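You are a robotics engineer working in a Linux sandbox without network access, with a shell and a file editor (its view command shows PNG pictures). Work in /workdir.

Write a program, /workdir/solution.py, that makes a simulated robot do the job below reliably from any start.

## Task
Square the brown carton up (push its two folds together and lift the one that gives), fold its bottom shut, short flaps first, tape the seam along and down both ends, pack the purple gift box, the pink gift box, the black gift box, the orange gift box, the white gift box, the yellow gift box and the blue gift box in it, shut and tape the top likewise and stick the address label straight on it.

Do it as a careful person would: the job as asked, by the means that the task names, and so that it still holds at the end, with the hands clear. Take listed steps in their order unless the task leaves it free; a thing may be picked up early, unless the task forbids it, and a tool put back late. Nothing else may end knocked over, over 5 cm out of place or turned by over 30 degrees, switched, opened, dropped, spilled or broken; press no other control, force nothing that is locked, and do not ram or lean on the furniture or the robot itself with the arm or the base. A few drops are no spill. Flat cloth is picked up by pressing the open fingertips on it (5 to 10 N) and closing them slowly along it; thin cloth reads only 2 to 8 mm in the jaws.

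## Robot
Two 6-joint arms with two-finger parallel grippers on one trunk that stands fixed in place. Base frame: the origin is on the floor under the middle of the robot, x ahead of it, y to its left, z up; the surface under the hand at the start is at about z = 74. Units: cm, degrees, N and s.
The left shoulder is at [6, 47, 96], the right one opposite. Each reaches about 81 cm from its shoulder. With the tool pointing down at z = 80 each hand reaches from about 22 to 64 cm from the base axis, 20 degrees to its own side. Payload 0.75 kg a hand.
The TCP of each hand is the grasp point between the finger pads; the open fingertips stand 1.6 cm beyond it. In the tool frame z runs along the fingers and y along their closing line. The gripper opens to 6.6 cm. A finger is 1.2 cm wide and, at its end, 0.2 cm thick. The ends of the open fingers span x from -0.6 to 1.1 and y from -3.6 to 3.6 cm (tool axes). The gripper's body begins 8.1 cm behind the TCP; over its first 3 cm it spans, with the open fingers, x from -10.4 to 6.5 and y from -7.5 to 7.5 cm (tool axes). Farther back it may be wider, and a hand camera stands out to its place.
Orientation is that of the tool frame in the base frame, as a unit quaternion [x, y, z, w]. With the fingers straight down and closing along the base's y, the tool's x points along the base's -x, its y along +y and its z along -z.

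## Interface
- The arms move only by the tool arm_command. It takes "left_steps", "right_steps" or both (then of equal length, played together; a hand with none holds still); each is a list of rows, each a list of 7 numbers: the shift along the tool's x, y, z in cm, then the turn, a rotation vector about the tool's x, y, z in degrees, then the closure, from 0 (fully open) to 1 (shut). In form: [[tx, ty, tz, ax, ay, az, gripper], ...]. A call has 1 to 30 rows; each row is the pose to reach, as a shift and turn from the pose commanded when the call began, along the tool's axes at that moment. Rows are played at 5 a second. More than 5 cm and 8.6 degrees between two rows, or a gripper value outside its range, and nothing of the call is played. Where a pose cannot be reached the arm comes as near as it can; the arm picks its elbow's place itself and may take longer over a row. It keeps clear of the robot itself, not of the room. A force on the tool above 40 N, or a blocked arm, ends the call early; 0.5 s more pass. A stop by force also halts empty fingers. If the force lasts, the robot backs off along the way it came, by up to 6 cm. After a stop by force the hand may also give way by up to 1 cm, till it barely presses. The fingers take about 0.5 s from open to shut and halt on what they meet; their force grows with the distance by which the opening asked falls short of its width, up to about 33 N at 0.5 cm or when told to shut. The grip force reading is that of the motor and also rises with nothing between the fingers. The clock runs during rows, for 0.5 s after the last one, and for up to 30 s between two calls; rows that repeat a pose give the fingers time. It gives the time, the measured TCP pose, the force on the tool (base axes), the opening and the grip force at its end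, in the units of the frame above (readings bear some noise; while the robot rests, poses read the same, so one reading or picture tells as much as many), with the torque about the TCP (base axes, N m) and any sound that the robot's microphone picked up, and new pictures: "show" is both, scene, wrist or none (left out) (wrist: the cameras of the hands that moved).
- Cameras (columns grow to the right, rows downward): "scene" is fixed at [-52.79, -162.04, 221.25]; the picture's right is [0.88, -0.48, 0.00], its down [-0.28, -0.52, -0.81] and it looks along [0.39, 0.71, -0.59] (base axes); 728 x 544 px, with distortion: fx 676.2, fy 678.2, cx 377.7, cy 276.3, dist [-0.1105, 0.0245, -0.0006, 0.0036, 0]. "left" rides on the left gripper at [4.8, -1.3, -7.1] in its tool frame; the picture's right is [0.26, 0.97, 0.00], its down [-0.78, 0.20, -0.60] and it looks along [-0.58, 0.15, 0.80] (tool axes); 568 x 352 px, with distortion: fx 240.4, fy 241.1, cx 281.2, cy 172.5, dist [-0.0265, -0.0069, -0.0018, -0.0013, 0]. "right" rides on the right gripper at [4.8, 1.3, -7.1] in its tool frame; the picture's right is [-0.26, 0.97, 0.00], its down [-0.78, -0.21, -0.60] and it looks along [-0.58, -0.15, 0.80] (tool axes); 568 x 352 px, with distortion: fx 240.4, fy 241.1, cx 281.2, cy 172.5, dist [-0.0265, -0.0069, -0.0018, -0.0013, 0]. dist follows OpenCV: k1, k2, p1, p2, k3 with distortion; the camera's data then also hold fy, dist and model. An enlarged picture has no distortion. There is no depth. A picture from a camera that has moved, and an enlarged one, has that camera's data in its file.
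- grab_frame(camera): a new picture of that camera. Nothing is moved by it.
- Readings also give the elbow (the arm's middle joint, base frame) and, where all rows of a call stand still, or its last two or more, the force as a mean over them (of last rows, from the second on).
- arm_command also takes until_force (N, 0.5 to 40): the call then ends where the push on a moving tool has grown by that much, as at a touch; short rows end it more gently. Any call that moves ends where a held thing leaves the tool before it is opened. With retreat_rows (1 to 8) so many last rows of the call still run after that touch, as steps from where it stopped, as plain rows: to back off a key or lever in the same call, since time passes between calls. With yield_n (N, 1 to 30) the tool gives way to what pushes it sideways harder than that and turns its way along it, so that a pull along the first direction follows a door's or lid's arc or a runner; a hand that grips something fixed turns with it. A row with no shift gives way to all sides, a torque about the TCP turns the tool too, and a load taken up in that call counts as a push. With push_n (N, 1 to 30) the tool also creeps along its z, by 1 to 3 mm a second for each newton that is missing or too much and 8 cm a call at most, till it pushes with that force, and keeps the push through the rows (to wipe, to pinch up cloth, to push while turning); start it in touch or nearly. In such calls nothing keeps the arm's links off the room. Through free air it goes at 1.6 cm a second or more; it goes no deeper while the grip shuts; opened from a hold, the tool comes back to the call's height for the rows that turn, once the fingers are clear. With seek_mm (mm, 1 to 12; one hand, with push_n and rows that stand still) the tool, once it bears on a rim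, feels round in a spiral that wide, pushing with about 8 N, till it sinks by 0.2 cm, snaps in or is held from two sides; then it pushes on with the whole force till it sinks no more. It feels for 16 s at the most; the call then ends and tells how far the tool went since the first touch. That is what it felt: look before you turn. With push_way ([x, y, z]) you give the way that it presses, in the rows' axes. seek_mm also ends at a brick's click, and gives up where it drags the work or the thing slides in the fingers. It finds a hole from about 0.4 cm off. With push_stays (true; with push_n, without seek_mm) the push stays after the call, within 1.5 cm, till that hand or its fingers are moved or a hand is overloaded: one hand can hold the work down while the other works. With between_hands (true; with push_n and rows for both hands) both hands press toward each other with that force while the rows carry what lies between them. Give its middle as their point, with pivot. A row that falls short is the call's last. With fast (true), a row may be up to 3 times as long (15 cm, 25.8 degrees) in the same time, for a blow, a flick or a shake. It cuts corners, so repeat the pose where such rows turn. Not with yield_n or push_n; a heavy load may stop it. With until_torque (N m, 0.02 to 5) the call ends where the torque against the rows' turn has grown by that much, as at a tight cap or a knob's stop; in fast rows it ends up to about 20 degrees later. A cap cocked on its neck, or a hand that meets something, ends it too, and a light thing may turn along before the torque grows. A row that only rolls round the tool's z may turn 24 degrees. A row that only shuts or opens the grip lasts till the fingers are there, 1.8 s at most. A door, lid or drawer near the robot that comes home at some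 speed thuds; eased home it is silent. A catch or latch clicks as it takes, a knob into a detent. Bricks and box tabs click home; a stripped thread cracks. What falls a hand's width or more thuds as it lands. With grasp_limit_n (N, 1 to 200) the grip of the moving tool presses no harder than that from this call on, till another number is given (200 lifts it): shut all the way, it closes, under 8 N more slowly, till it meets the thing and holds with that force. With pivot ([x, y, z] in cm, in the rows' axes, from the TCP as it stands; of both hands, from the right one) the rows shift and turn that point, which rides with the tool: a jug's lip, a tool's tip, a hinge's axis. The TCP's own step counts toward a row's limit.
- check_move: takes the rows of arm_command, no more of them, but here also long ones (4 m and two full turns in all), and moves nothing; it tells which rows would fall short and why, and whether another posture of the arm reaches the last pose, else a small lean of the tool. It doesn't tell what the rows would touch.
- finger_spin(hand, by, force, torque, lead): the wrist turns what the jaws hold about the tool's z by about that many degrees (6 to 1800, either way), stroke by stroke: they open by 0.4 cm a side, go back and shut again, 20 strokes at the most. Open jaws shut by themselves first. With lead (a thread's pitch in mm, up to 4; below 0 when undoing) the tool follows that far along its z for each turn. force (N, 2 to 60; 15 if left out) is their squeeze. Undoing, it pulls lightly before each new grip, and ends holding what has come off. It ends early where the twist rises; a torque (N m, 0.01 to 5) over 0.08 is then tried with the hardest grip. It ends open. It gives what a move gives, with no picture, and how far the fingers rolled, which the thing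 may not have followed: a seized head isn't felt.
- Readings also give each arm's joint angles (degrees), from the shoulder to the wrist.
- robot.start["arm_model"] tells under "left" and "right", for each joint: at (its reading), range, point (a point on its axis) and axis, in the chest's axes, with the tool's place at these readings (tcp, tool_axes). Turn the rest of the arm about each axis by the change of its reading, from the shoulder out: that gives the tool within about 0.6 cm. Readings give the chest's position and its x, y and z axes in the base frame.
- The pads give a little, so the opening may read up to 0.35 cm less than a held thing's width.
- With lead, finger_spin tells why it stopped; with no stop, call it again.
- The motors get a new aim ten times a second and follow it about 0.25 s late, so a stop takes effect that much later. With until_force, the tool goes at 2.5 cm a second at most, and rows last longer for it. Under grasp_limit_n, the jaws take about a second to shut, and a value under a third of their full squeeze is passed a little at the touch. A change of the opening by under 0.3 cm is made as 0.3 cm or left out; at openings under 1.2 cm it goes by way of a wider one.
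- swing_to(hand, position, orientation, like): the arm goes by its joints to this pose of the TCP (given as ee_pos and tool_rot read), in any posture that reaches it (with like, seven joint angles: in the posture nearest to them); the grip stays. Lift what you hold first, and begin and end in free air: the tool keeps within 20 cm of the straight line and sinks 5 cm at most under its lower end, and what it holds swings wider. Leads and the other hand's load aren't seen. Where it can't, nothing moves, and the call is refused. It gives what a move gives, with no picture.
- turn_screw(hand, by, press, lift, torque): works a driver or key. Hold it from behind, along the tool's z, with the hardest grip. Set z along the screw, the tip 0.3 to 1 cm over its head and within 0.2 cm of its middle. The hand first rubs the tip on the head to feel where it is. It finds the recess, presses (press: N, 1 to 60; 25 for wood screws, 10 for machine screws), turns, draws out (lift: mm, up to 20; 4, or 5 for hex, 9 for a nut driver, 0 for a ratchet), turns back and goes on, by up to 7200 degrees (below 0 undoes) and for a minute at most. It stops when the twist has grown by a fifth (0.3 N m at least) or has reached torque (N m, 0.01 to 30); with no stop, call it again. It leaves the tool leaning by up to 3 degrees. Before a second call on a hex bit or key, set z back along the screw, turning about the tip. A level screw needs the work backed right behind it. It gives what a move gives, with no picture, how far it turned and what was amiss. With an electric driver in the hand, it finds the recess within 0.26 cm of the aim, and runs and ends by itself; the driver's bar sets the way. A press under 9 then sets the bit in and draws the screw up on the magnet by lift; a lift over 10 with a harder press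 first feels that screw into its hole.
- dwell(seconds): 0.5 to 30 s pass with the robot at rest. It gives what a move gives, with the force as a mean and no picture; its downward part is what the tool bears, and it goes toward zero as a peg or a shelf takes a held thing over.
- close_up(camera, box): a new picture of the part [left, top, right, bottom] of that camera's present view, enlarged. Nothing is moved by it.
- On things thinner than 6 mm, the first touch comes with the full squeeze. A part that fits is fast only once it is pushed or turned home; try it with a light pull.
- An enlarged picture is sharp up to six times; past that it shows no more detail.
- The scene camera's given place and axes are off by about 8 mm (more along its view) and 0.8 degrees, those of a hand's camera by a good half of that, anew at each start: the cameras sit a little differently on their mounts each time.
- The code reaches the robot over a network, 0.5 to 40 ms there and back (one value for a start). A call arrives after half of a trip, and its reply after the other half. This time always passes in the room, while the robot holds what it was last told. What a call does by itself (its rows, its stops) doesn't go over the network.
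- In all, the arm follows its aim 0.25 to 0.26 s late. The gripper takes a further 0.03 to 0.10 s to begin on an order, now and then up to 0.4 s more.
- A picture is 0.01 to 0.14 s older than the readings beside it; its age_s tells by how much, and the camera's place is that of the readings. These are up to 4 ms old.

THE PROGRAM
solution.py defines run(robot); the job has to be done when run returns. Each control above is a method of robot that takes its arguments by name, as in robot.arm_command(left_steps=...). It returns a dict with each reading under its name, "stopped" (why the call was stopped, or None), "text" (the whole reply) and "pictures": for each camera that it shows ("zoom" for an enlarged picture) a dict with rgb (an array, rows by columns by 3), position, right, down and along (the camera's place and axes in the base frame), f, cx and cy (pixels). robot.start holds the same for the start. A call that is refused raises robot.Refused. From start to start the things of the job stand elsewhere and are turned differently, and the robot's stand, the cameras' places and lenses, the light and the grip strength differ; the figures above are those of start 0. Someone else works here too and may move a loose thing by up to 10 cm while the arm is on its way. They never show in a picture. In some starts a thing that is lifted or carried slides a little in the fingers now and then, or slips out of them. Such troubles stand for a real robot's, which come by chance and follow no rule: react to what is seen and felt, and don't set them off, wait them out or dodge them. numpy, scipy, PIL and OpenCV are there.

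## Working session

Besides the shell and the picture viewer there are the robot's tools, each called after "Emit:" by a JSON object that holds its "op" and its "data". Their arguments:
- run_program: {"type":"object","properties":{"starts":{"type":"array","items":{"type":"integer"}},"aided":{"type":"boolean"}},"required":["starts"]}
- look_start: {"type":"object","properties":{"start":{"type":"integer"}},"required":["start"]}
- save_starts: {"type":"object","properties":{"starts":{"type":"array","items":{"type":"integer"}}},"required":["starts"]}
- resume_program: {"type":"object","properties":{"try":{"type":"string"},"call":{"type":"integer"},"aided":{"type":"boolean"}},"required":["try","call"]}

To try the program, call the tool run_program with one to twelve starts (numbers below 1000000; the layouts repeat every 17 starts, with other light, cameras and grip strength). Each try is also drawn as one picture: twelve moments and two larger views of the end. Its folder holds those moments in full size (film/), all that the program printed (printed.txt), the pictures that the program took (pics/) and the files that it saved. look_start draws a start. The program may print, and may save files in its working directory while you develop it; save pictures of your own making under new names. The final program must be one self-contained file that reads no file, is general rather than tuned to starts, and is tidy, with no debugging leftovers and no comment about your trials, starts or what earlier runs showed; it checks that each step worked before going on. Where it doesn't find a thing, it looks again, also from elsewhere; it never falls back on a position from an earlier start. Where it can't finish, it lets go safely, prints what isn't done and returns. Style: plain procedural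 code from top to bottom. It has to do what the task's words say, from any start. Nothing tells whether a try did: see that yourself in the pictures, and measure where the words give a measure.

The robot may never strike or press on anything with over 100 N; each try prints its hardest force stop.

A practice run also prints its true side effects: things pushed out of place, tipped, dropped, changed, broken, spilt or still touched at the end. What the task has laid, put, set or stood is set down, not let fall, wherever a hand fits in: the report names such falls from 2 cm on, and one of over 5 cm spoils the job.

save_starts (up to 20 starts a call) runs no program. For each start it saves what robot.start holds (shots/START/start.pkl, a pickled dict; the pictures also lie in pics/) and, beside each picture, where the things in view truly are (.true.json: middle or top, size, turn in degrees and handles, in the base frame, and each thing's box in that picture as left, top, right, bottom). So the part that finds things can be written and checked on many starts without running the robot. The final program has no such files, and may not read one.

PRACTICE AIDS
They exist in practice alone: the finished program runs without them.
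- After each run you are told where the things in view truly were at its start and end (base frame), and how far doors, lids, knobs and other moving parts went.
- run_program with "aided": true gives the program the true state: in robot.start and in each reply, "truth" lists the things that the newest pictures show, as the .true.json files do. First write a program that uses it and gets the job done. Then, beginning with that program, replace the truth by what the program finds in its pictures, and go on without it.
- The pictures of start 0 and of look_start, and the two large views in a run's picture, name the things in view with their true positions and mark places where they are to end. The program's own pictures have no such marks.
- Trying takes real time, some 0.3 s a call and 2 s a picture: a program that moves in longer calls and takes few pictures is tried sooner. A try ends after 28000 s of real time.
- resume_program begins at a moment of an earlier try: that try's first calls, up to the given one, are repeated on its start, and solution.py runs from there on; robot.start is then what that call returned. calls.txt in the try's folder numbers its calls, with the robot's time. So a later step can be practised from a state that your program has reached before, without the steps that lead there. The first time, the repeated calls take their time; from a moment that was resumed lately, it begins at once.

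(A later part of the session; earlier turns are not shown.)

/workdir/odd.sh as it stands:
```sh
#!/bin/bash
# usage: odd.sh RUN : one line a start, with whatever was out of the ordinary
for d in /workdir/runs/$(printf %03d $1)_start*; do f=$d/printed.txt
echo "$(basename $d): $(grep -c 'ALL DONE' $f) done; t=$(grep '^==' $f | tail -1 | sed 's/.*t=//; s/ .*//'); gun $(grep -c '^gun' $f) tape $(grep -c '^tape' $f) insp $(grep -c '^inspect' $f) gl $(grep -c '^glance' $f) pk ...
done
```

Emit:
{"op": "run_program", "data": {"starts": [100,101,102,103,104,111,113,114], "aided": true}}

```text
start 100: the program ran to its end; ended at 1084 s after 644 calls; force stops 0; side effects: none; picture: runs/113_start100/film.png
truly, at the start (base frame, cm): brown carton middle [40.7, 11.8, 74.2], turned -62.0 degrees; purple gift box middle [44.2, 43.7, 75.9], turned 147.0 degrees; brown carton inside top [36.7, 9.8, 82.8], turned -62.0 degrees; pink gift box middle [31.4, 39.9, 75.9], turned -76.0 degrees; black gift box middle [35.4, 30.9, 75.9], turned 38.0 degrees; orange gift box middle [43.5, 31.7, 75.9], turned -176.0 degrees; white gift box middle [56.0, -49.5, 75.9], turned 161.0 degrees; yellow gift box middle [36.6, -50.0, 75.9], turned 69.0 degrees; blue gift box middle [75.6, -32.7, 75.9], turned -15.0 degrees; address label middle [61.0, 25.5, 81.5], turned -52.0 degrees; brown carton back bottom flap middle [40.2, -7.6, 75.2], turned to 0.0 degrees (shut 90.0, open 0.0); brown carton right bottom flap middle [42.2, -10.5, 74.5], turned to -0.0 degrees (shut 90.0, open 0.0); brown carton left wall middle [39.0, 14.9, 74.9], turned to 2.0 degrees (shut 90.0, open 0.0); brown carton left top flap middle [47.0, 19.1, 74.9], turned to 0.0 degrees (shut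 90.0, open 0.0); brown carton back wall middle [48.5, -3.2, 75.2], turned to 178.0 degrees (shut 90.0, open 0.0); brown carton front top flap middle [49.0, 16.2, 74.2], turned to 0.0 degrees (shut 90.0, open 0.0)
truly, at the end (base frame, cm): brown carton middle [43.3, 3.2, 79.2], turned -45.0 degrees; address label middle [40.3, -0.2, 84.6], turned -134.0 degrees; brown carton front top flap middle [40.2, 0.2, 84.3], turned to 90.3 degrees (shut 90.0, open 0.0); brown carton back wall middle [31.4, -9.4, 79.2], turned to 92.2 degrees (shut 90.0, open 0.0); brown carton back top flap middle [34.4, -6.4, 84.3], turned to 90.2 degrees (shut 90.0, open 0.0); red tape gun middle [46.5, -31.0, 76.9], turned -22.0 degrees; brown carton right top flap middle [42.8, -8.9, 83.0], turned to 101.8 degrees (shut 90.0, open 0.0); label feeder middle [63.1, 27.1, 77.7], turned -52.0 degrees; brown carton right wall middle [45.9, -11.8, 79.2], turned to 87.8 degrees (shut 90.0, open 0.0); brown carton back bottom flap middle [34.4, -6.4, 74.2], turned to 90.0 degrees (shut 90.0, open 0.0); red spring middle [36.7, -62.0, 75.0], turned -90.0 degrees; tall bronze bearing middle [46.2, -62.0, 75.3], turned -90.0 degrees; red spring middle [36.7, -67.2, 75.0], turned -20.0 degrees
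truly, parts that move: brown carton back bottom flap turns from 90 (shut) to 0 (open) degrees: 0 at the start, -3.7 to 90.6 on the way, 90 at the end; brown carton right bottom flap turns from 90 (shut) to 0 (open) degrees: -0 at the start, -0 to 163 on the way, 89.7 at the end; brown carton left wall turns from 90 (shut) to 0 (open) degrees: 2 at the start, 2 to 135 on the way, 87.8 at the end; brown carton left top flap turns from 90 (shut) to 0 (open) degrees: 0 at the start, 0 to 100.1 on the way, 90 at the end; brown carton back wall turns from 90 (shut) to 0 (open) degrees: 178 at the start, 45 to 178 on the way, 92.2 at the end; brown carton front top flap turns from 90 (shut) to 0 (open) degrees: 0 at the start, -79.2 to 90.3 on the way, 90.3 at the end; brown carton left bottom flap turns from 90 (shut) to 0 (open) degrees: 0 at the start, 0 to 162.9 on the way, 89.7 at the end; brown carton front bottom flap turns from 90 (shut) to 0 (open) degrees: 0 at the start, -1.5 to 90.6 on the way, 90 at the end

start 101: the program ran to its end; ended at 309 s after 173 calls; force stops 1, the hardest at 40 N; side effects: none; picture: runs/113_start101/film.png
truly, at the start (base frame, cm): brown carton middle [41.7, 14.0, 74.2], turned -99.0 degrees; purple gift box middle [33.9, 35.4, 75.9], turned 133.0 degrees; brown carton inside top [37.3, 14.7, 82.8], turned -99.0 degrees; pink gift box middle [23.8, 7.2, 75.9], turned -96.0 degrees; black gift box middle [44.5, 51.4, 75.9], turned -22.0 degrees; orange gift box middle [29.5, 48.3, 75.9], turned -25.0 degrees; white gift box middle [72.1, -32.2, 75.9], turned 28.0 degrees; yellow gift box middle [51.0, -40.5, 75.9], turned 69.0 degrees; blue gift box middle [61.6, -37.9, 75.9], turned 155.0 degrees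; address label middle [62.4, 30.8, 81.5], turned -97.0 degrees; brown carton back wall middle [39.0, -2.8, 75.2], turned to 178.0 degrees (shut 90.0, open 0.0); brown carton back bottom flap middle [29.7, -1.2, 75.2], turned to 0.0 degrees (shut 90.0, open 0.0); red tape gun middle [37.6, -24.3, 76.9], turned -1.0 degrees; brown carton back top flap middle [48.2, -4.3, 75.2], turned to 0.0 degrees (shut 90.0, open 0.0); brown carton left wall middle [42.3, 17.4, 74.9], turned to 2.0 degrees (shut 90.0, open 0.0); brown carton left bottom flap middle [33.4, 18.9, 74.9], turned to 0.0 degrees (shut 90.0, open 0.0)
truly, at the end (base frame, cm): brown carton middle [29.1, -6.7, 87.6], turned -52.0 degrees; purple gift box middle [33.9, 35.4, 75.9], turned 133.0 degrees; brown carton inside top [36.0, -1.5, 92.1], turned -52.0 degrees; pink gift box middle [53.2, 44.1, 75.9], turned 87.0 degrees; black gift box middle [44.5, 51.4, 75.9], turned -22.0 degrees; orange gift box middle [29.5, 48.3, 75.9], turned -25.0 degrees; white gift box middle [72.1, -32.2, 75.9], turned 28.0 degrees; yellow gift box middle [51.0, -40.5, 75.9], turned 69.0 degrees; blue gift box middle [61.6, -37.9, 75.9], turned 155.0 degrees; address label middle [62.4, 30.8, 81.5], turned -97.0 degrees; tall bronze bearing middle [41.2, -57.0, 75.3], turned -90.0 degrees; red tape gun middle [33.0, -20.6, 76.7], turned 0.0 degrees; brown carton right wall middle [43.7, -11.4, 87.6], turned to 87.7 degrees (shut 90.0, open 0.0); dark bearing cap middle [52.7, -57.5, 74.9], turned -87.0 degrees; red spring middle [31.7, -57.0, 75.0], turned -90.0 degrees; brown carton right bottom flap middle [41.2, -7.9, 91.7], turned to 98.5 degrees (shut 90.0, open 0.0)
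truly, parts that move: brown carton back wall turns from 90 (shut) to 0 (open) degrees: 178 at the start, 45 to 178 on the way, 92.3 at the end; brown carton back bottom flap turns from 90 (shut) to 0 (open) degrees: 0 at the start, -4.4 to 90.6 on the way, 58 at the end; brown carton back top flap turns from 90 (shut) to 0 (open) degrees: 0 at the start, 0 to 0.1 on the way, 0.1 at the end; brown carton left wall turns from 90 (shut) to 0 (open) degrees: 2 at the start, 2 to 135 on the way, 87.7 at the end; brown carton left bottom flap turns from 90 (shut) to 0 (open) degrees: 0 at the start, 0 to 162.3 on the way, 98.4 at the end; brown carton left top flap turns from 90 (shut) to 0 (open) degrees: 0 at the start, 0 to 0 on the way, -0 at the end; brown carton front bottom flap turns from 90 (shut) to 0 (open) degrees: 0 at the start, -1.5 to 90.6 on the way, 60.4 at the end; brown carton front top flap turns from 90 (shut) to 0 (open) degrees: 0 at the start, 0 to 0 on the way, 0 at the end

start 102: the program ran to its end; ended at 1014 s after 592 calls; force stops 1, the hardest at 40 N; side effects: none; picture: runs/113_start102/film.png
truly, at the start (base frame, cm): brown carton middle [34.0, 2.7, 74.2], turned -77.0 degrees; purple gift box middle [23.3, 26.1, 75.9], turned -62.0 degrees; brown carton inside top [29.6, 1.6, 82.8], turned -77.0 degrees; pink gift box middle [35.6, 21.8, 75.9], turned -55.0 degrees; black gift box middle [25.1, 36.5, 75.9], turned -173.0 degrees; orange gift box middle [33.1, 44.6, 75.9], turned 172.0 degrees; white gift box middle [57.9, -38.8, 75.9], turned 178.0 degrees; yellow gift box middle [51.6, -47.1, 75.9], turned 105.0 degrees; blue gift box middle [41.3, -46.8, 75.9], turned -99.0 degrees; address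 label middle [48.1, 31.1, 81.5], turned -94.0 degrees; brown carton back wall middle [37.9, -13.9, 75.2], turned to 178.0 degrees (shut 90.0, open 0.0); brown carton back bottom flap middle [28.7, -16.0, 75.2], turned to 0.0 degrees (shut 90.0, open 0.0); brown carton back top flap middle [47.0, -11.7, 75.2], turned to 0.0 degrees (shut 90.0, open 0.0); brown carton front bottom flap middle [24.8, 0.5, 74.2], turned to 0.0 degrees (shut 90.0, open 0.0); brown carton left wall middle [33.2, 6.1, 74.9], turned to 2.0 degrees (shut 90.0, open 0.0); brown carton left bottom flap middle [24.4, 4.0, 74.9], turned to 0.0 degrees (shut 90.0, open 0.0)
truly, at the end (base frame, cm): brown carton middle [46.0, 4.1, 79.2], turned -47.0 degrees; address label middle [41.8, 0.9, 84.5], turned -138.0 degrees; label feeder middle [50.7, 30.8, 77.7], turned -94.0 degrees; red tape gun middle [36.6, -33.8, 76.9], turned -7.0 degrees; brown carton left top flap middle [34.6, 3.9, 83.9], turned to 90.0 degrees (shut 90.0, open 0.0); brown carton left wall middle [31.6, 7.0, 79.2], turned to 87.8 degrees (shut 90.0, open 0.0); brown carton front top flap middle [42.8, 1.2, 84.3], turned to 90.3 degrees (shut 90.0, open 0.0); brown carton back wall middle [33.7, -8.1, 79.2], turned to 92.2 degrees (shut 90.0, open 0.0); brown carton back top flap middle [36.9, -5.2, 84.3], turned to 90.2 degrees (shut 90.0, open 0.0); brown carton right top flap middle [45.1, -7.9, 83.1], turned to 101.2 degrees (shut 90.0, open 0.0); brown carton right wall middle [48.1, -11.0, 79.2], turned to 87.8 degrees (shut 90.0, open 0.0); red spring middle [26.7, -62.0, 75.0], turned -90.0 degrees; tall bronze bearing middle [36.2, -62.0, 75.3], turned -90.0 degrees; red spring middle [26.7, -67.2, 75.0], turned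 -20.0 degrees; low brass bearing middle [36.2, -68.0, 74.8], turned -87.0 degrees
truly, parts that move: brown carton back wall turns from 90 (shut) to 0 (open) degrees: 178 at the start, 45 to 178 on the way, 92.2 at the end; brown carton back bottom flap turns from 90 (shut) to 0 (open) degrees: 0 at the start, -6.7 to 90.5 on the way, 90 at the end; brown carton back top flap turns from 90 (shut) to 0 (open) degrees: 0 at the start, -81 to 90.6 on the way, 90.2 at the end; brown carton front bottom flap turns from 90 (shut) to 0 (open) degrees: 0 at the start, -2.9 to 90.5 on the way, 90 at the end; brown carton left wall turns from 90 (shut) to 0 (open) degrees: 2 at the start, 2 to 135 on the way, 87.8 at the end; brown carton left bottom flap turns from 90 (shut) to 0 (open) degrees: 0 at the start, 0 to 163 on the way, 89.7 at the end; brown carton left top flap turns from 90 (shut) to 0 (open) degrees: 0 at the start, 0 to 100.1 on the way, 90 at the end; brown carton right bottom flap turns from 90 (shut) to 0 (open) degrees: -0 at the start, -0 to 163.2 on the way, 89.7 at the end

start 103: the program ran to its end; ended at 836 s after 480 calls; force stops 0; side effects: none; picture: runs/113_start103/film.png
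truly, at the start (base frame, cm): brown carton middle [40.5, 0.0, 74.2], turned -88.0 degrees; purple gift box middle [39.5, 37.2, 75.9], turned 177.0 degrees; brown carton inside top [36.1, -0.2, 82.8], turned -88.0 degrees; pink gift box middle [30.2, 45.6, 75.9], turned 7.0 degrees; black gift box middle [40.0, 18.0, 75.9], turned -179.0 degrees; orange gift box middle [39.1, 26.9, 75.9], turned -58.0 degrees; white gift box middle [36.0, -53.7, 75.9], turned 112.0 degrees; yellow gift box middle [46.6, -52.8, 75.9], turned 26.0 degrees; blue gift box middle [65.2, -34.3, 75.9], turned 8.0 degrees; address label middle [58.0, 26.2, 81.5], turned -123.0 degrees; brown carton back bottom flap middle [31.7, -17.3, 75.2], turned to 0.0 degrees (shut 90.0, open 0.0); brown carton back wall middle [41.1, -17.0, 75.2], turned to 178.0 degrees (shut 90.0, open 0.0); brown carton right bottom flap middle [32.3, -20.8, 74.5], turned to -0.0 degrees (shut 90.0, open 0.0); brown carton right wall middle [41.2, -20.5, 74.5], turned to 2.0 degrees (shut 90.0, open 0.0); brown carton left bottom flap middle [31.4, 3.2, 74.9], turned to 0.0 degrees (shut 90.0, open 0.0); brown carton front bottom flap middle [31.2, -0.3, 74.2], turned to 0.0 degrees (shut 90.0, open 0.0)
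truly, at the end (base frame, cm): brown carton middle [43.3, 3.2, 79.2], turned -49.0 degrees; orange gift box middle [35.6, -6.4, 76.4], turned -139.0 degrees; blue gift box middle [36.6, -2.9, 80.1], turned 131.0 degrees; address label middle [58.0, 26.2, 81.5], turned -123.0 degrees; red tape gun middle [42.0, -39.5, 76.9], turned 7.0 degrees; brown carton right wall middle [45.1, -12.0, 79.2], turned to 87.8 degrees (shut 90.0, open 0.0); brown carton right top flap middle [42.2, -8.9, 83.0], turned to 102.8 degrees (shut 90.0, open 0.0); tall bronze bearing middle [41.2, -67.0, 75.3], turned -90.0 degrees; brown carton back top flap middle [33.3, -6.5, 86.9], turned to 53.4 degrees (shut 90.0, open 0.0); red spring middle [31.7, -67.0, 75.0], turned -90.0 degrees; dark bearing cap middle [52.7, -67.5, 74.9], turned -87.0 degrees; brown carton back wall middle [30.7, -8.8, 79.2], turned to 92.2 degrees (shut 90.0, open 0.0); brown carton right bottom flap middle [42.1, -8.8, 74.5], turned to 89.7 degrees (shut 90.0, open 0.0); low brass bearing middle [41.2, -73.0, 74.8], turned -87.0 degrees; red spring middle [31.7, -72.2, 75.0], turned -20.0 degrees; tall bronze bearing middle [52.7, -73.5, 75.3], turned -93.0 degrees
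truly, parts that move: brown carton back bottom flap turns from 90 (shut) to 0 (open) degrees: 0 at the start, -5.1 to 90.6 on the way, 90 at the end; brown carton back wall turns from 90 (shut) to 0 (open) degrees: 178 at the start, 45 to 178 on the way, 92.2 at the end; brown carton right bottom flap turns from 90 (shut) to 0 (open) degrees: -0 at the start, -0 to 163.5 on the way, 89.7 at the end; brown carton right wall turns from 90 (shut) to 0 (open) degrees: 2 at the start, 2 to 135 on the way, 87.8 at the end; brown carton left bottom flap turns from 90 (shut) to 0 (open) degrees: 0 at the start, 0 to 162.4 on the way, 89.8 at the end; brown carton front bottom flap turns from 90 (shut) to 0 (open) degrees: 0 at the start, -1.5 to 90.6 on the way, 90.1 at the end; brown carton left wall turns from 90 (shut) to 0 (open) degrees: 2 at the start, 2 to 135 on the way, 87.8 at the end; brown carton left top flap turns from 90 (shut) to 0 (open) degrees: 0 at the start, 0 to 100 on the way, 90 at the end

start 104: the program ran to its end; ended at 298 s after 177 calls; force stops 1, the hardest at 40 N; side effects: none; picture: runs/113_start104/film.png
truly, at the start (base frame, cm): brown carton middle [35.0, 10.5, 74.2], turned -87.0 degrees; purple gift box middle [31.8, 29.1, 75.9], turned -179.0 degrees; brown carton inside top [30.6, 10.3, 82.8], turned -87.0 degrees; pink gift box middle [31.4, 37.2, 75.9], turned -99.0 degrees; black gift box middle [55.4, 19.5, 75.9], turned -118.0 degrees; orange gift box middle [27.0, 49.0, 75.9], turned -161.0 degrees; white gift box middle [31.1, -44.7, 75.9], turned 70.0 degrees; yellow gift box middle [57.7, -18.4, 75.9], turned -91.0 degrees; blue gift box middle [53.0, -41.2, 75.9], turned -175.0 degrees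; address label middle [44.8, 34.6, 81.5], turned -102.0 degrees; brown carton back wall middle [35.8, -6.5, 75.2], turned to 178.0 degrees (shut 90.0, open 0.0); label feeder middle [47.4, 34.0, 77.7], turned -102.0 degrees; brown carton back bottom flap middle [26.5, -6.9, 75.2], turned to 0.0 degrees (shut 90.0, open 0.0); brown carton back top flap middle [45.2, -6.0, 75.2], turned to 0.0 degrees (shut 90.0, open 0.0); brown carton left wall middle [34.9, 14.0, 74.9], turned to 2.0 degrees (shut 90.0, open 0.0); brown carton left top flap middle [43.9, 14.4, 74.9], turned to 0.0 degrees (shut 90.0, open 0.0)
truly, at the end (base frame, cm): brown carton middle [43.0, 3.5, 74.2], turned -54.0 degrees; purple gift box middle [38.8, 48.1, 75.9], turned -179.0 degrees; pink gift box middle [31.4, 37.2, 75.9], turned -99.0 degrees; black gift box middle [50.7, 50.1, 75.9], turned -176.0 degrees; orange gift box middle [27.0, 49.0, 75.9], turned -161.0 degrees; white gift box middle [31.1, -44.7, 75.9], turned 70.0 degrees; yellow gift box middle [42.9, -41.8, 75.9], turned -83.0 degrees; blue gift box middle [53.0, -41.2, 75.9], turned -175.0 degrees; address label middle [44.8, 34.6, 81.5], turned -102.0 degrees; brown carton back bottom flap middle [37.4, -4.8, 91.2], turned to 0.3 degrees (shut 90.0, open 0.0); brown carton right bottom flap middle [43.9, -13.1, 82.6], turned to -0.0 degrees (shut 90.0, open 0.0); red tape gun middle [45.8, -29.9, 76.9], turned 1.0 degrees; brown carton back wall middle [45.0, 0.7, 91.2], turned to 101.7 degrees (shut 90.0, open 0.0); brown carton right wall middle [51.1, -7.8, 82.7], turned to 78.3 degrees (shut 90.0, open 0.0); brown carton front bottom flap middle [35.4, -2.0, 74.2], turned to 0.8 degrees (shut 90.0, open 0.0); brown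 carton left bottom flap middle [29.5, 6.7, 82.7], turned to -0.0 degrees (shut 90.0, open 0.0)
truly, parts that move: brown carton back wall turns from 90 (shut) to 0 (open) degrees: 178 at the start, 45 to 178 on the way, 101.7 at the end; brown carton back bottom flap turns from 90 (shut) to 0 (open) degrees: 0 at the start, 0 to 0.3 on the way, 0.3 at the end; brown carton back top flap turns from 90 (shut) to 0 (open) degrees: 0 at the start, 0 to 0.4 on the way, 0.4 at the end; brown carton left wall turns from 90 (shut) to 0 (open) degrees: 2 at the start, 2 to 135 on the way, 78.3 at the end; brown carton left top flap turns from 90 (shut) to 0 (open) degrees: 0 at the start, 0 to 0 on the way, 0 at the end; brown carton front bottom flap turns from 90 (shut) to 0 (open) degrees: 0 at the start, 0 to 0.8 on the way, 0.8 at the end; brown carton front top flap turns from 90 (shut) to 0 (open) degrees: 0 at the start, 0 to 1 on the way, 1 at the end; brown carton left bottom flap turns from 90 (shut) to 0 (open) degrees: 0 at the start, 0 to 0 on the way, -0 at the end

start 111: the program ran to its end; ended at 1021 s after 598 calls; force stops 1, the hardest at 40 N; side effects: none; picture: runs/113_start111/film.png
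truly, at the start (base frame, cm): brown carton middle [31.7, 3.4, 74.2], turned -70.0 degrees; purple gift box middle [29.1, 25.8, 75.9], turned -6.0 degrees; brown carton inside top [27.5, 1.9, 82.8], turned -70.0 degrees; pink gift box middle [25.9, 41.0, 75.9], turned -132.0 degrees; black gift box middle [37.9, 23.2, 75.9], turned -122.0 degrees; orange gift box middle [35.5, 36.3, 75.9], turned 116.0 degrees; white gift box middle [36.6, -48.9, 75.9], turned -130.0 degrees; yellow gift box middle [48.9, -55.7, 75.9], turned 14.0 degrees; blue gift box middle [27.2, -50.7, 75.9], turned 168.0 degrees; address label middle [49.3, 25.2, 81.5], turned -53.0 degrees; brown carton left wall middle [30.5, 6.7, 74.9], turned to 2.0 degrees (shut 90.0, open 0.0); brown carton left top flap middle [38.9, 9.8, 74.9], turned to 0.0 degrees (shut 90.0, open 0.0); brown carton back bottom flap middle [28.7, -15.8, 75.2], turned to 0.0 degrees (shut 90.0, open 0.0); brown carton back wall middle [37.5, -12.6, 75.2], turned to 178.0 degrees (shut 90.0, open 0.0); brown carton front top flap middle [40.5, 6.6, 74.2], turned to 0.0 degrees (shut 90.0, open 0.0); brown carton left bottom flap middle [22.0, 3.6, 74.9], turned to 0.0 degrees (shut 90.0, open 0.0)
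truly, at the end (base frame, cm): brown carton middle [43.6, 2.9, 79.2], turned -50.0 degrees; address label middle [49.3, 25.2, 81.5], turned -53.0 degrees; red tape gun middle [42.2, -34.9, 76.9], turned 10.0 degrees; red spring middle [31.7, -67.0, 75.0], turned -90.0 degrees; tall bronze bearing middle [41.2, -67.0, 75.3], turned -90.0 degrees; red spring middle [31.7, -72.2, 75.0], turned -20.0 degrees; brown carton right top flap middle [42.2, -9.1, 83.1], turned to 101.1 degrees (shut 90.0, open 0.0); brown carton right wall middle [45.0, -12.2, 79.2], turned to 87.7 degrees (shut 90.0, open 0.0); brown carton back wall middle [30.7, -8.7, 79.2], turned to 92.3 degrees (shut 90.0, open 0.0); brown carton back top flap middle [34.0, -5.9, 84.4], turned to 88.7 degrees (shut 90.0, open 0.0); low brass bearing middle [41.2, -73.0, 74.8], turned -87.0 degrees; dark bearing cap middle [52.7, -67.5, 74.9], turned -87.0 degrees; red spring middle [31.7, -77.4, 75.0], turned 50.0 degrees
truly, parts that move: brown carton left wall turns from 90 (shut) to 0 (open) degrees: 2 at the start, 2 to 135 on the way, 87.7 at the end; brown carton left top flap turns from 90 (shut) to 0 (open) degrees: 0 at the start, -0.1 to 100.2 on the way, 89.7 at the end; brown carton back bottom flap turns from 90 (shut) to 0 (open) degrees: 0 at the start, -3.5 to 90.6 on the way, 90 at the end; brown carton back wall turns from 90 (shut) to 0 (open) degrees: 178 at the start, 45 to 178 on the way, 92.3 at the end; brown carton front top flap turns from 90 (shut) to 0 (open) degrees: 0 at the start, -80.6 to 90.3 on the way, 88.1 at the end; brown carton left bottom flap turns from 90 (shut) to 0 (open) degrees: 0 at the start, 0 to 162.3 on the way, 89.7 at the end; brown carton back top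 flap turns from 90 (shut) to 0 (open) degrees: 0 at the start, -78.6 to 90.5 on the way, 88.7 at the end; brown carton front bottom flap turns from 90 (shut) to 0 (open) degrees: 0 at the start, -1.5 to 90.6 on the way, 90 at the end

start 113: the program ran to its end; ended at 337 s after 194 calls; force stops 1, the hardest at 40 N; side effects: none; picture: runs/113_start113/film.png
truly, at the start (base frame, cm): brown carton middle [35.0, 11.6, 74.2], turned -68.0 degrees; purple gift box middle [38.9, 48.1, 75.9], turned -180.0 degrees; brown carton inside top [30.8, 10.0, 82.8], turned -68.0 degrees; pink gift box middle [26.5, 36.0, 75.9], turned -167.0 degrees; black gift box middle [54.3, 16.5, 75.9], turned 94.0 degrees; orange gift box middle [37.5, 36.9, 75.9], turned -27.0 degrees; white gift box middle [36.2, -45.2, 75.9], turned -84.0 degrees; yellow gift box middle [72.6, -36.1, 75.9], turned 73.0 degrees; blue gift box middle [65.0, -26.1, 75.9], turned -179.0 degrees; address label middle [50.6, 34.7, 81.5], turned -83.0 degrees; brown carton back bottom flap middle [32.5, -7.6, 75.2], turned to 0.0 degrees (shut 90.0, open 0.0); brown carton left top flap middle [42.1, 18.2, 74.9], turned to 0.0 degrees (shut 90.0, open 0.0); brown carton back wall middle [41.2, -4.2, 75.2], turned to 178.0 degrees (shut 90.0, open 0.0); label feeder middle [53.2, 35.0, 77.7], turned -83.0 degrees; brown carton left wall middle [33.7, 14.9, 74.9], turned to 2.0 degrees (shut 90.0, open 0.0); brown carton front top flap middle [43.7, 15.0, 74.2], turned to 0.0 degrees (shut 90.0, open 0.0)
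truly, at the end (base frame, cm): brown carton middle [29.0, -5.9, 87.6], turned -52.0 degrees; purple gift box middle [38.9, 48.1, 75.9], turned -180.0 degrees; brown carton inside top [35.9, -0.6, 92.1], turned -52.0 degrees; pink gift box middle [26.5, 36.0, 75.9], turned -167.0 degrees; black gift box middle [51.5, 50.4, 75.9], turned -86.0 degrees; orange gift box middle [37.5, 36.9, 75.9], turned -27.0 degrees; white gift box middle [36.2, -45.2, 75.9], turned -84.0 degrees; yellow gift box middle [72.6, -36.1, 75.9], turned 73.0 degrees; blue gift box middle [65.0, -26.1, 75.9], turned -179.0 degrees; address label middle [50.6, 34.7, 81.5], turned -83.0 degrees; red spring middle [31.7, -57.0, 75.0], turned -90.0 degrees; red spring middle [31.7, -62.2, 75.0], turned -20.0 degrees; brown carton left bottom flap middle [31.1, 5.3, 91.7], turned to 98.0 degrees (shut 90.0, open 0.0); brown carton back bottom flap middle [40.4, 2.1, 95.3], turned to 53.4 degrees (shut 90.0, open 0.0); red spring middle [31.7, -67.4, 75.0], turned 50.0 degrees; brown carton left wall middle [28.6, 8.8, 87.6], turned to 87.7 degrees (shut 90.0, open 0.0)
truly, parts that move: brown carton back bottom flap turns from 90 (shut) to 0 (open) degrees: 0 at the start, -4.9 to 90.6 on the way, 53.4 at the end; brown carton left top flap turns from 90 (shut) to 0 (open) degrees: 0 at the start, 0 to 0 on the way, -0 at the end; brown carton back wall turns from 90 (shut) to 0 (open) degrees: 178 at the start, 45 to 178 on the way, 92.1 at the end; brown carton left wall turns from 90 (shut) to 0 (open) degrees: 2 at the start, 2 to 135 on the way, 87.7 at the end; brown carton front top flap turns from 90 (shut) to 0 (open) degrees: 0 at the start, 0 to 0 on the way, 0 at the end; brown carton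 left bottom flap turns from 90 (shut) to 0 (open) degrees: 0 at the start, 0 to 162.9 on the way, 98 at the end; brown carton front bottom flap turns from 90 (shut) to 0 (open) degrees: 0 at the start, -1.5 to 90.5 on the way, 60.1 at the end; brown carton back top flap turns from 90 (shut) to 0 (open) degrees: 0 at the start, 0 to 0.5 on the way, 0.5 at the end

start 114: the program ran to its end; ended at 1014 s after 597 calls; force stops 0; side effects: none; picture: runs/113_start114/film.png
truly, at the start (base frame, cm): purple gift box middle [25.7, 24.2, 75.9], turned -144.0 degrees; brown carton inside top [30.2, 7.5, 82.8], turned -90.0 degrees; pink gift box middle [43.5, 41.7, 75.9], turned -77.0 degrees; black gift box middle [54.0, 21.2, 75.9], turned 89.0 degrees; orange gift box middle [27.3, 44.6, 75.9], turned -160.0 degrees; white gift box middle [28.1, -44.1, 75.9], turned -8.0 degrees; yellow gift box middle [57.5, -46.8, 75.9], turned -39.0 degrees; blue gift box middle [34.7, -53.6, 75.9], turned -169.0 degrees; address label middle [46.2, 31.0, 81.5], turned -90.0 degrees; brown carton back wall middle [34.7, -9.5, 75.2], turned to 178.0 degrees (shut 90.0, open 0.0); brown carton back bottom flap middle [25.3, -9.5, 75.2], turned to 0.0 degrees (shut 90.0, open 0.0); brown carton back top flap middle [44.1, -9.5, 75.2], turned to 0.0 degrees (shut 90.0, open 0.0); brown carton left wall middle [34.7, 11.0, 74.9], turned to 2.0 degrees (shut 90.0, open 0.0); brown carton left bottom flap middle [25.7, 11.0, 74.9], turned to 0.0 degrees (shut 90.0, open 0.0); brown carton left top flap middle [43.7, 11.0, 74.9], turned to 0.0 degrees (shut 90.0, open 0.0); brown carton front bottom flap middle [25.3, 7.5, 74.2], turned to 0.0 degrees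 (shut 90.0, open 0.0)
truly, at the end (base frame, cm): brown carton middle [43.4, 2.5, 79.2], turned -51.0 degrees; address label middle [43.7, 31.3, 81.3], turned -89.0 degrees; red tape gun middle [37.3, -32.4, 76.9], turned 2.0 degrees; label feeder middle [48.9, 31.0, 77.7], turned -90.0 degrees; brown carton left top flap middle [32.0, 3.1, 83.9], turned to 90.0 degrees (shut 90.0, open 0.0); brown carton left wall middle [29.2, 6.4, 79.2], turned to 87.7 degrees (shut 90.0, open 0.0); brown carton front top flap middle [40.0, -0.2, 84.3], turned to 90.2 degrees (shut 90.0, open 0.0); tall bronze bearing middle [36.2, -62.0, 75.3], turned -90.0 degrees; dark bearing cap middle [47.7, -62.5, 74.9], turned -87.0 degrees; brown carton right wall middle [44.4, -12.7, 79.2], turned to 87.7 degrees (shut 90.0, open 0.0); brown carton back top flap middle [33.6, -6.1, 84.3], turned to 90.2 degrees (shut 90.0, open 0.0); brown carton right top flap middle [41.6, -9.5, 83.0], turned to 102.9 degrees (shut 90.0, open 0.0); red spring middle [26.7, -62.0, 75.0], turned -90.0 degrees; tall bronze bearing middle [47.7, -68.5, 75.3], turned -93.0 degrees; low brass bearing middle [36.2, -68.0, 74.8], turned -87.0 degrees; brown carton back wall middle [30.2, -8.8, 79.2], turned to 92.3 degrees (shut 90.0, open 0.0)
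truly, parts that move: brown carton back wall turns from 90 (shut) to 0 (open) degrees: 178 at the start, 45 to 178 on the way, 92.3 at the end; brown carton back bottom flap turns from 90 (shut) to 0 (open) degrees: 0 at the start, -4.5 to 90.5 on the way, 90 at the end; brown carton back top flap turns from 90 (shut) to 0 (open) degrees: 0 at the start, -80.2 to 90.6 on the way, 90.2 at the end; brown carton left wall turns from 90 (shut) to 0 (open) degrees: 2 at the start, 2 to 135 on the way, 87.7 at the end; brown carton left bottom flap turns from 90 (shut) to 0 (open) degrees: 0 at the start, 0 to 162.5 on the way, 89.7 at the end; brown carton left top flap turns from 90 (shut) to 0 (open) degrees: 0 at the start, 0 to 100.1 on the way, 90 at the end; brown carton front bottom flap turns from 90 (shut) to 0 (open) degrees: 0 at the start, -1.5 to 90.5 on the way, 90 at the end; brown carton front top flap turns from 90 (shut) to 0 (open) degrees: 0 at the start, -77.8 to 90.3 on the way, 90.2 at the end
```

```bash
cd /workdir; ./odd.sh 113
```

```text
113_start100: 1 done; t=1074; gun 10 tape 4 insp 10 gl 14 pk 7 | lies [ 0.3 -0.5 0.9 5.2] 0.52  
113_start101: 0 done; t=258; gun 0 tape 0 insp 3 gl 0 pk 0 |   in row 2 (right hand): the force on the tool passed its limit at 40 N ; in row 14 (right hand): the held thing left the tool;TROUBLE 166 the tape gun is not to be found ['whole', 'tape_shut', 'tape_seam', 'take_gun', 'find_again'];
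113_start102: 1 done; t=1006; gun 10 tape 4 insp 11 gl 14 pk 7 | lies [-0.4 0.4 -1.2 -4.9] 0.5   in row 4 (left hand): the force on the tool passed its limit at 40 N ;
113_start103: 0 done; t=791; gun 7 tape 3 insp 8 gl 11 pk 7 |  stopped: out of reach;TROUBLE 463 the right arm has no free way ['whole', 'tape_shut', 'tape_seam', 'tape_left_end', 'set_out', 'travel', 'route'];stopped: out of reach;
113_start104: 0 done; t=153; gun 0 tape 0 insp 5 gl 0 pk 0 |   in row 2 (right hand): the force on the tool passed its limit at 40 N ;TROUBLE 170 the carton is not as it should be ['whole', 'square', 'inspect'];
113_start111: 0 done; t=834; gun 12 tape 8 insp 10 gl 14 pk 7 |   in row 6 (right hand): the force on the tool passed its limit at 40 N ;TROUBLE 577 the right arm has no free way ['whole', 'tape_shut', 'tape_seam', 'tape_left_end', 'set_out', 'travel', 'route'];
113_start113: 0 done; t=280; gun 1 tape 0 insp 3 gl 0 pk 0 |   in row 9 (left hand): the force on the tool passed its limit at 40 N ; (right hand): the held thing left the tool;TROUBLE 187 the tape gun is not to be found ['whole', 'tape_shut', 'tape_seam', 'put_gun_back', 'find_again'];
113_start114: 0 done; t=983; gun 15 tape 11 insp 11 gl 17 pk 7 |   in row 7 (left hand): the held thing left the tool;TROUBLE 590 the left arm has no free way ['whole', 'stick_label', 'take_label', 'travel', 'route'];
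```

```bash
cd /workdir; cat parts.txt; wc -l src/*.py; cat mk.sh odd.sh sum.sh; cat w/all.py
```

```text
src/base.py src/motion.py src/room.py src/vision.py src/shapes.py src/survey.py src/gifts.py src/carton.py src/setup.py src/flaps.py src/tape.py src/pack.py src/label.py src/main.py
   124 src/base.py
   112 src/carton.py
   146 src/dev.py
   124 src/flaps.py
   221 src/gifts.py
   123 src/label.py
    44 src/main.py
   208 src/motion.py
   126 src/motion0.py
   216 src/motion1.py
    91 src/pack.py
   213 src/room.py
   257 src/setup.py
    49 src/shapes.py
   306 src/survey.py
   229 src/tape.py
   248 src/vision.py
  2837 total
#!/bin/bash
# usage: mk.sh files...   (dev build: final sources + dev helpers + the given files)
cd /workdir; cat $(cat parts.txt) src/dev.py "$@" > /workdir/solution.py && python3 -m py_compile /workdir/solution.py && wc -l /workdir/solution.py
#!/bin/bash
# usage: odd.sh RUN : one line a start, with whatever was out of the ordinary
for d in /workdir/runs/$(printf %03d $1)_start*; do f=$d/printed.txt
echo "$(basename $d): $(grep -c 'ALL DONE' $f) done; t=$(grep '^==' $f | tail -1 | sed 's/.*t=//; s/ .*//'); gun $(grep -c '^gun' $f) tape $(grep -c '^tape' $f) insp $(grep -c '^inspect' $f) gl $(grep -c '^glance' $f) pk $(grep -c '^packed' $f) | $(grep '^lies' $f | sed 's/  */ /g' | tr '\n' ' ') $(grep -E '^(stopped|LOST|While|TROUBLE|Traceback)' $f | grep -v 'changed by as much' | sed 's/stopped: stopped//; s/(the readings.*//; s/; the commanded.*//' | cut -c1-170 | tr '\n' ';')"
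done
#!/bin/bash
# usage: sum.sh RUN [lines] [width]: the tail of each start's print-out
for d in /workdir/runs/$(printf %03d $1)_start*; do echo "--- $(basename $d)"; grep -v '^ *$' $d/printed.txt | sed 's/np.float64//g; s/  */ /g; s/CHECKPOINT /ck/' | tail -${2:-4} | cut -c1-${3:-200}; done

def trial(robot):
    whole(robot)
```

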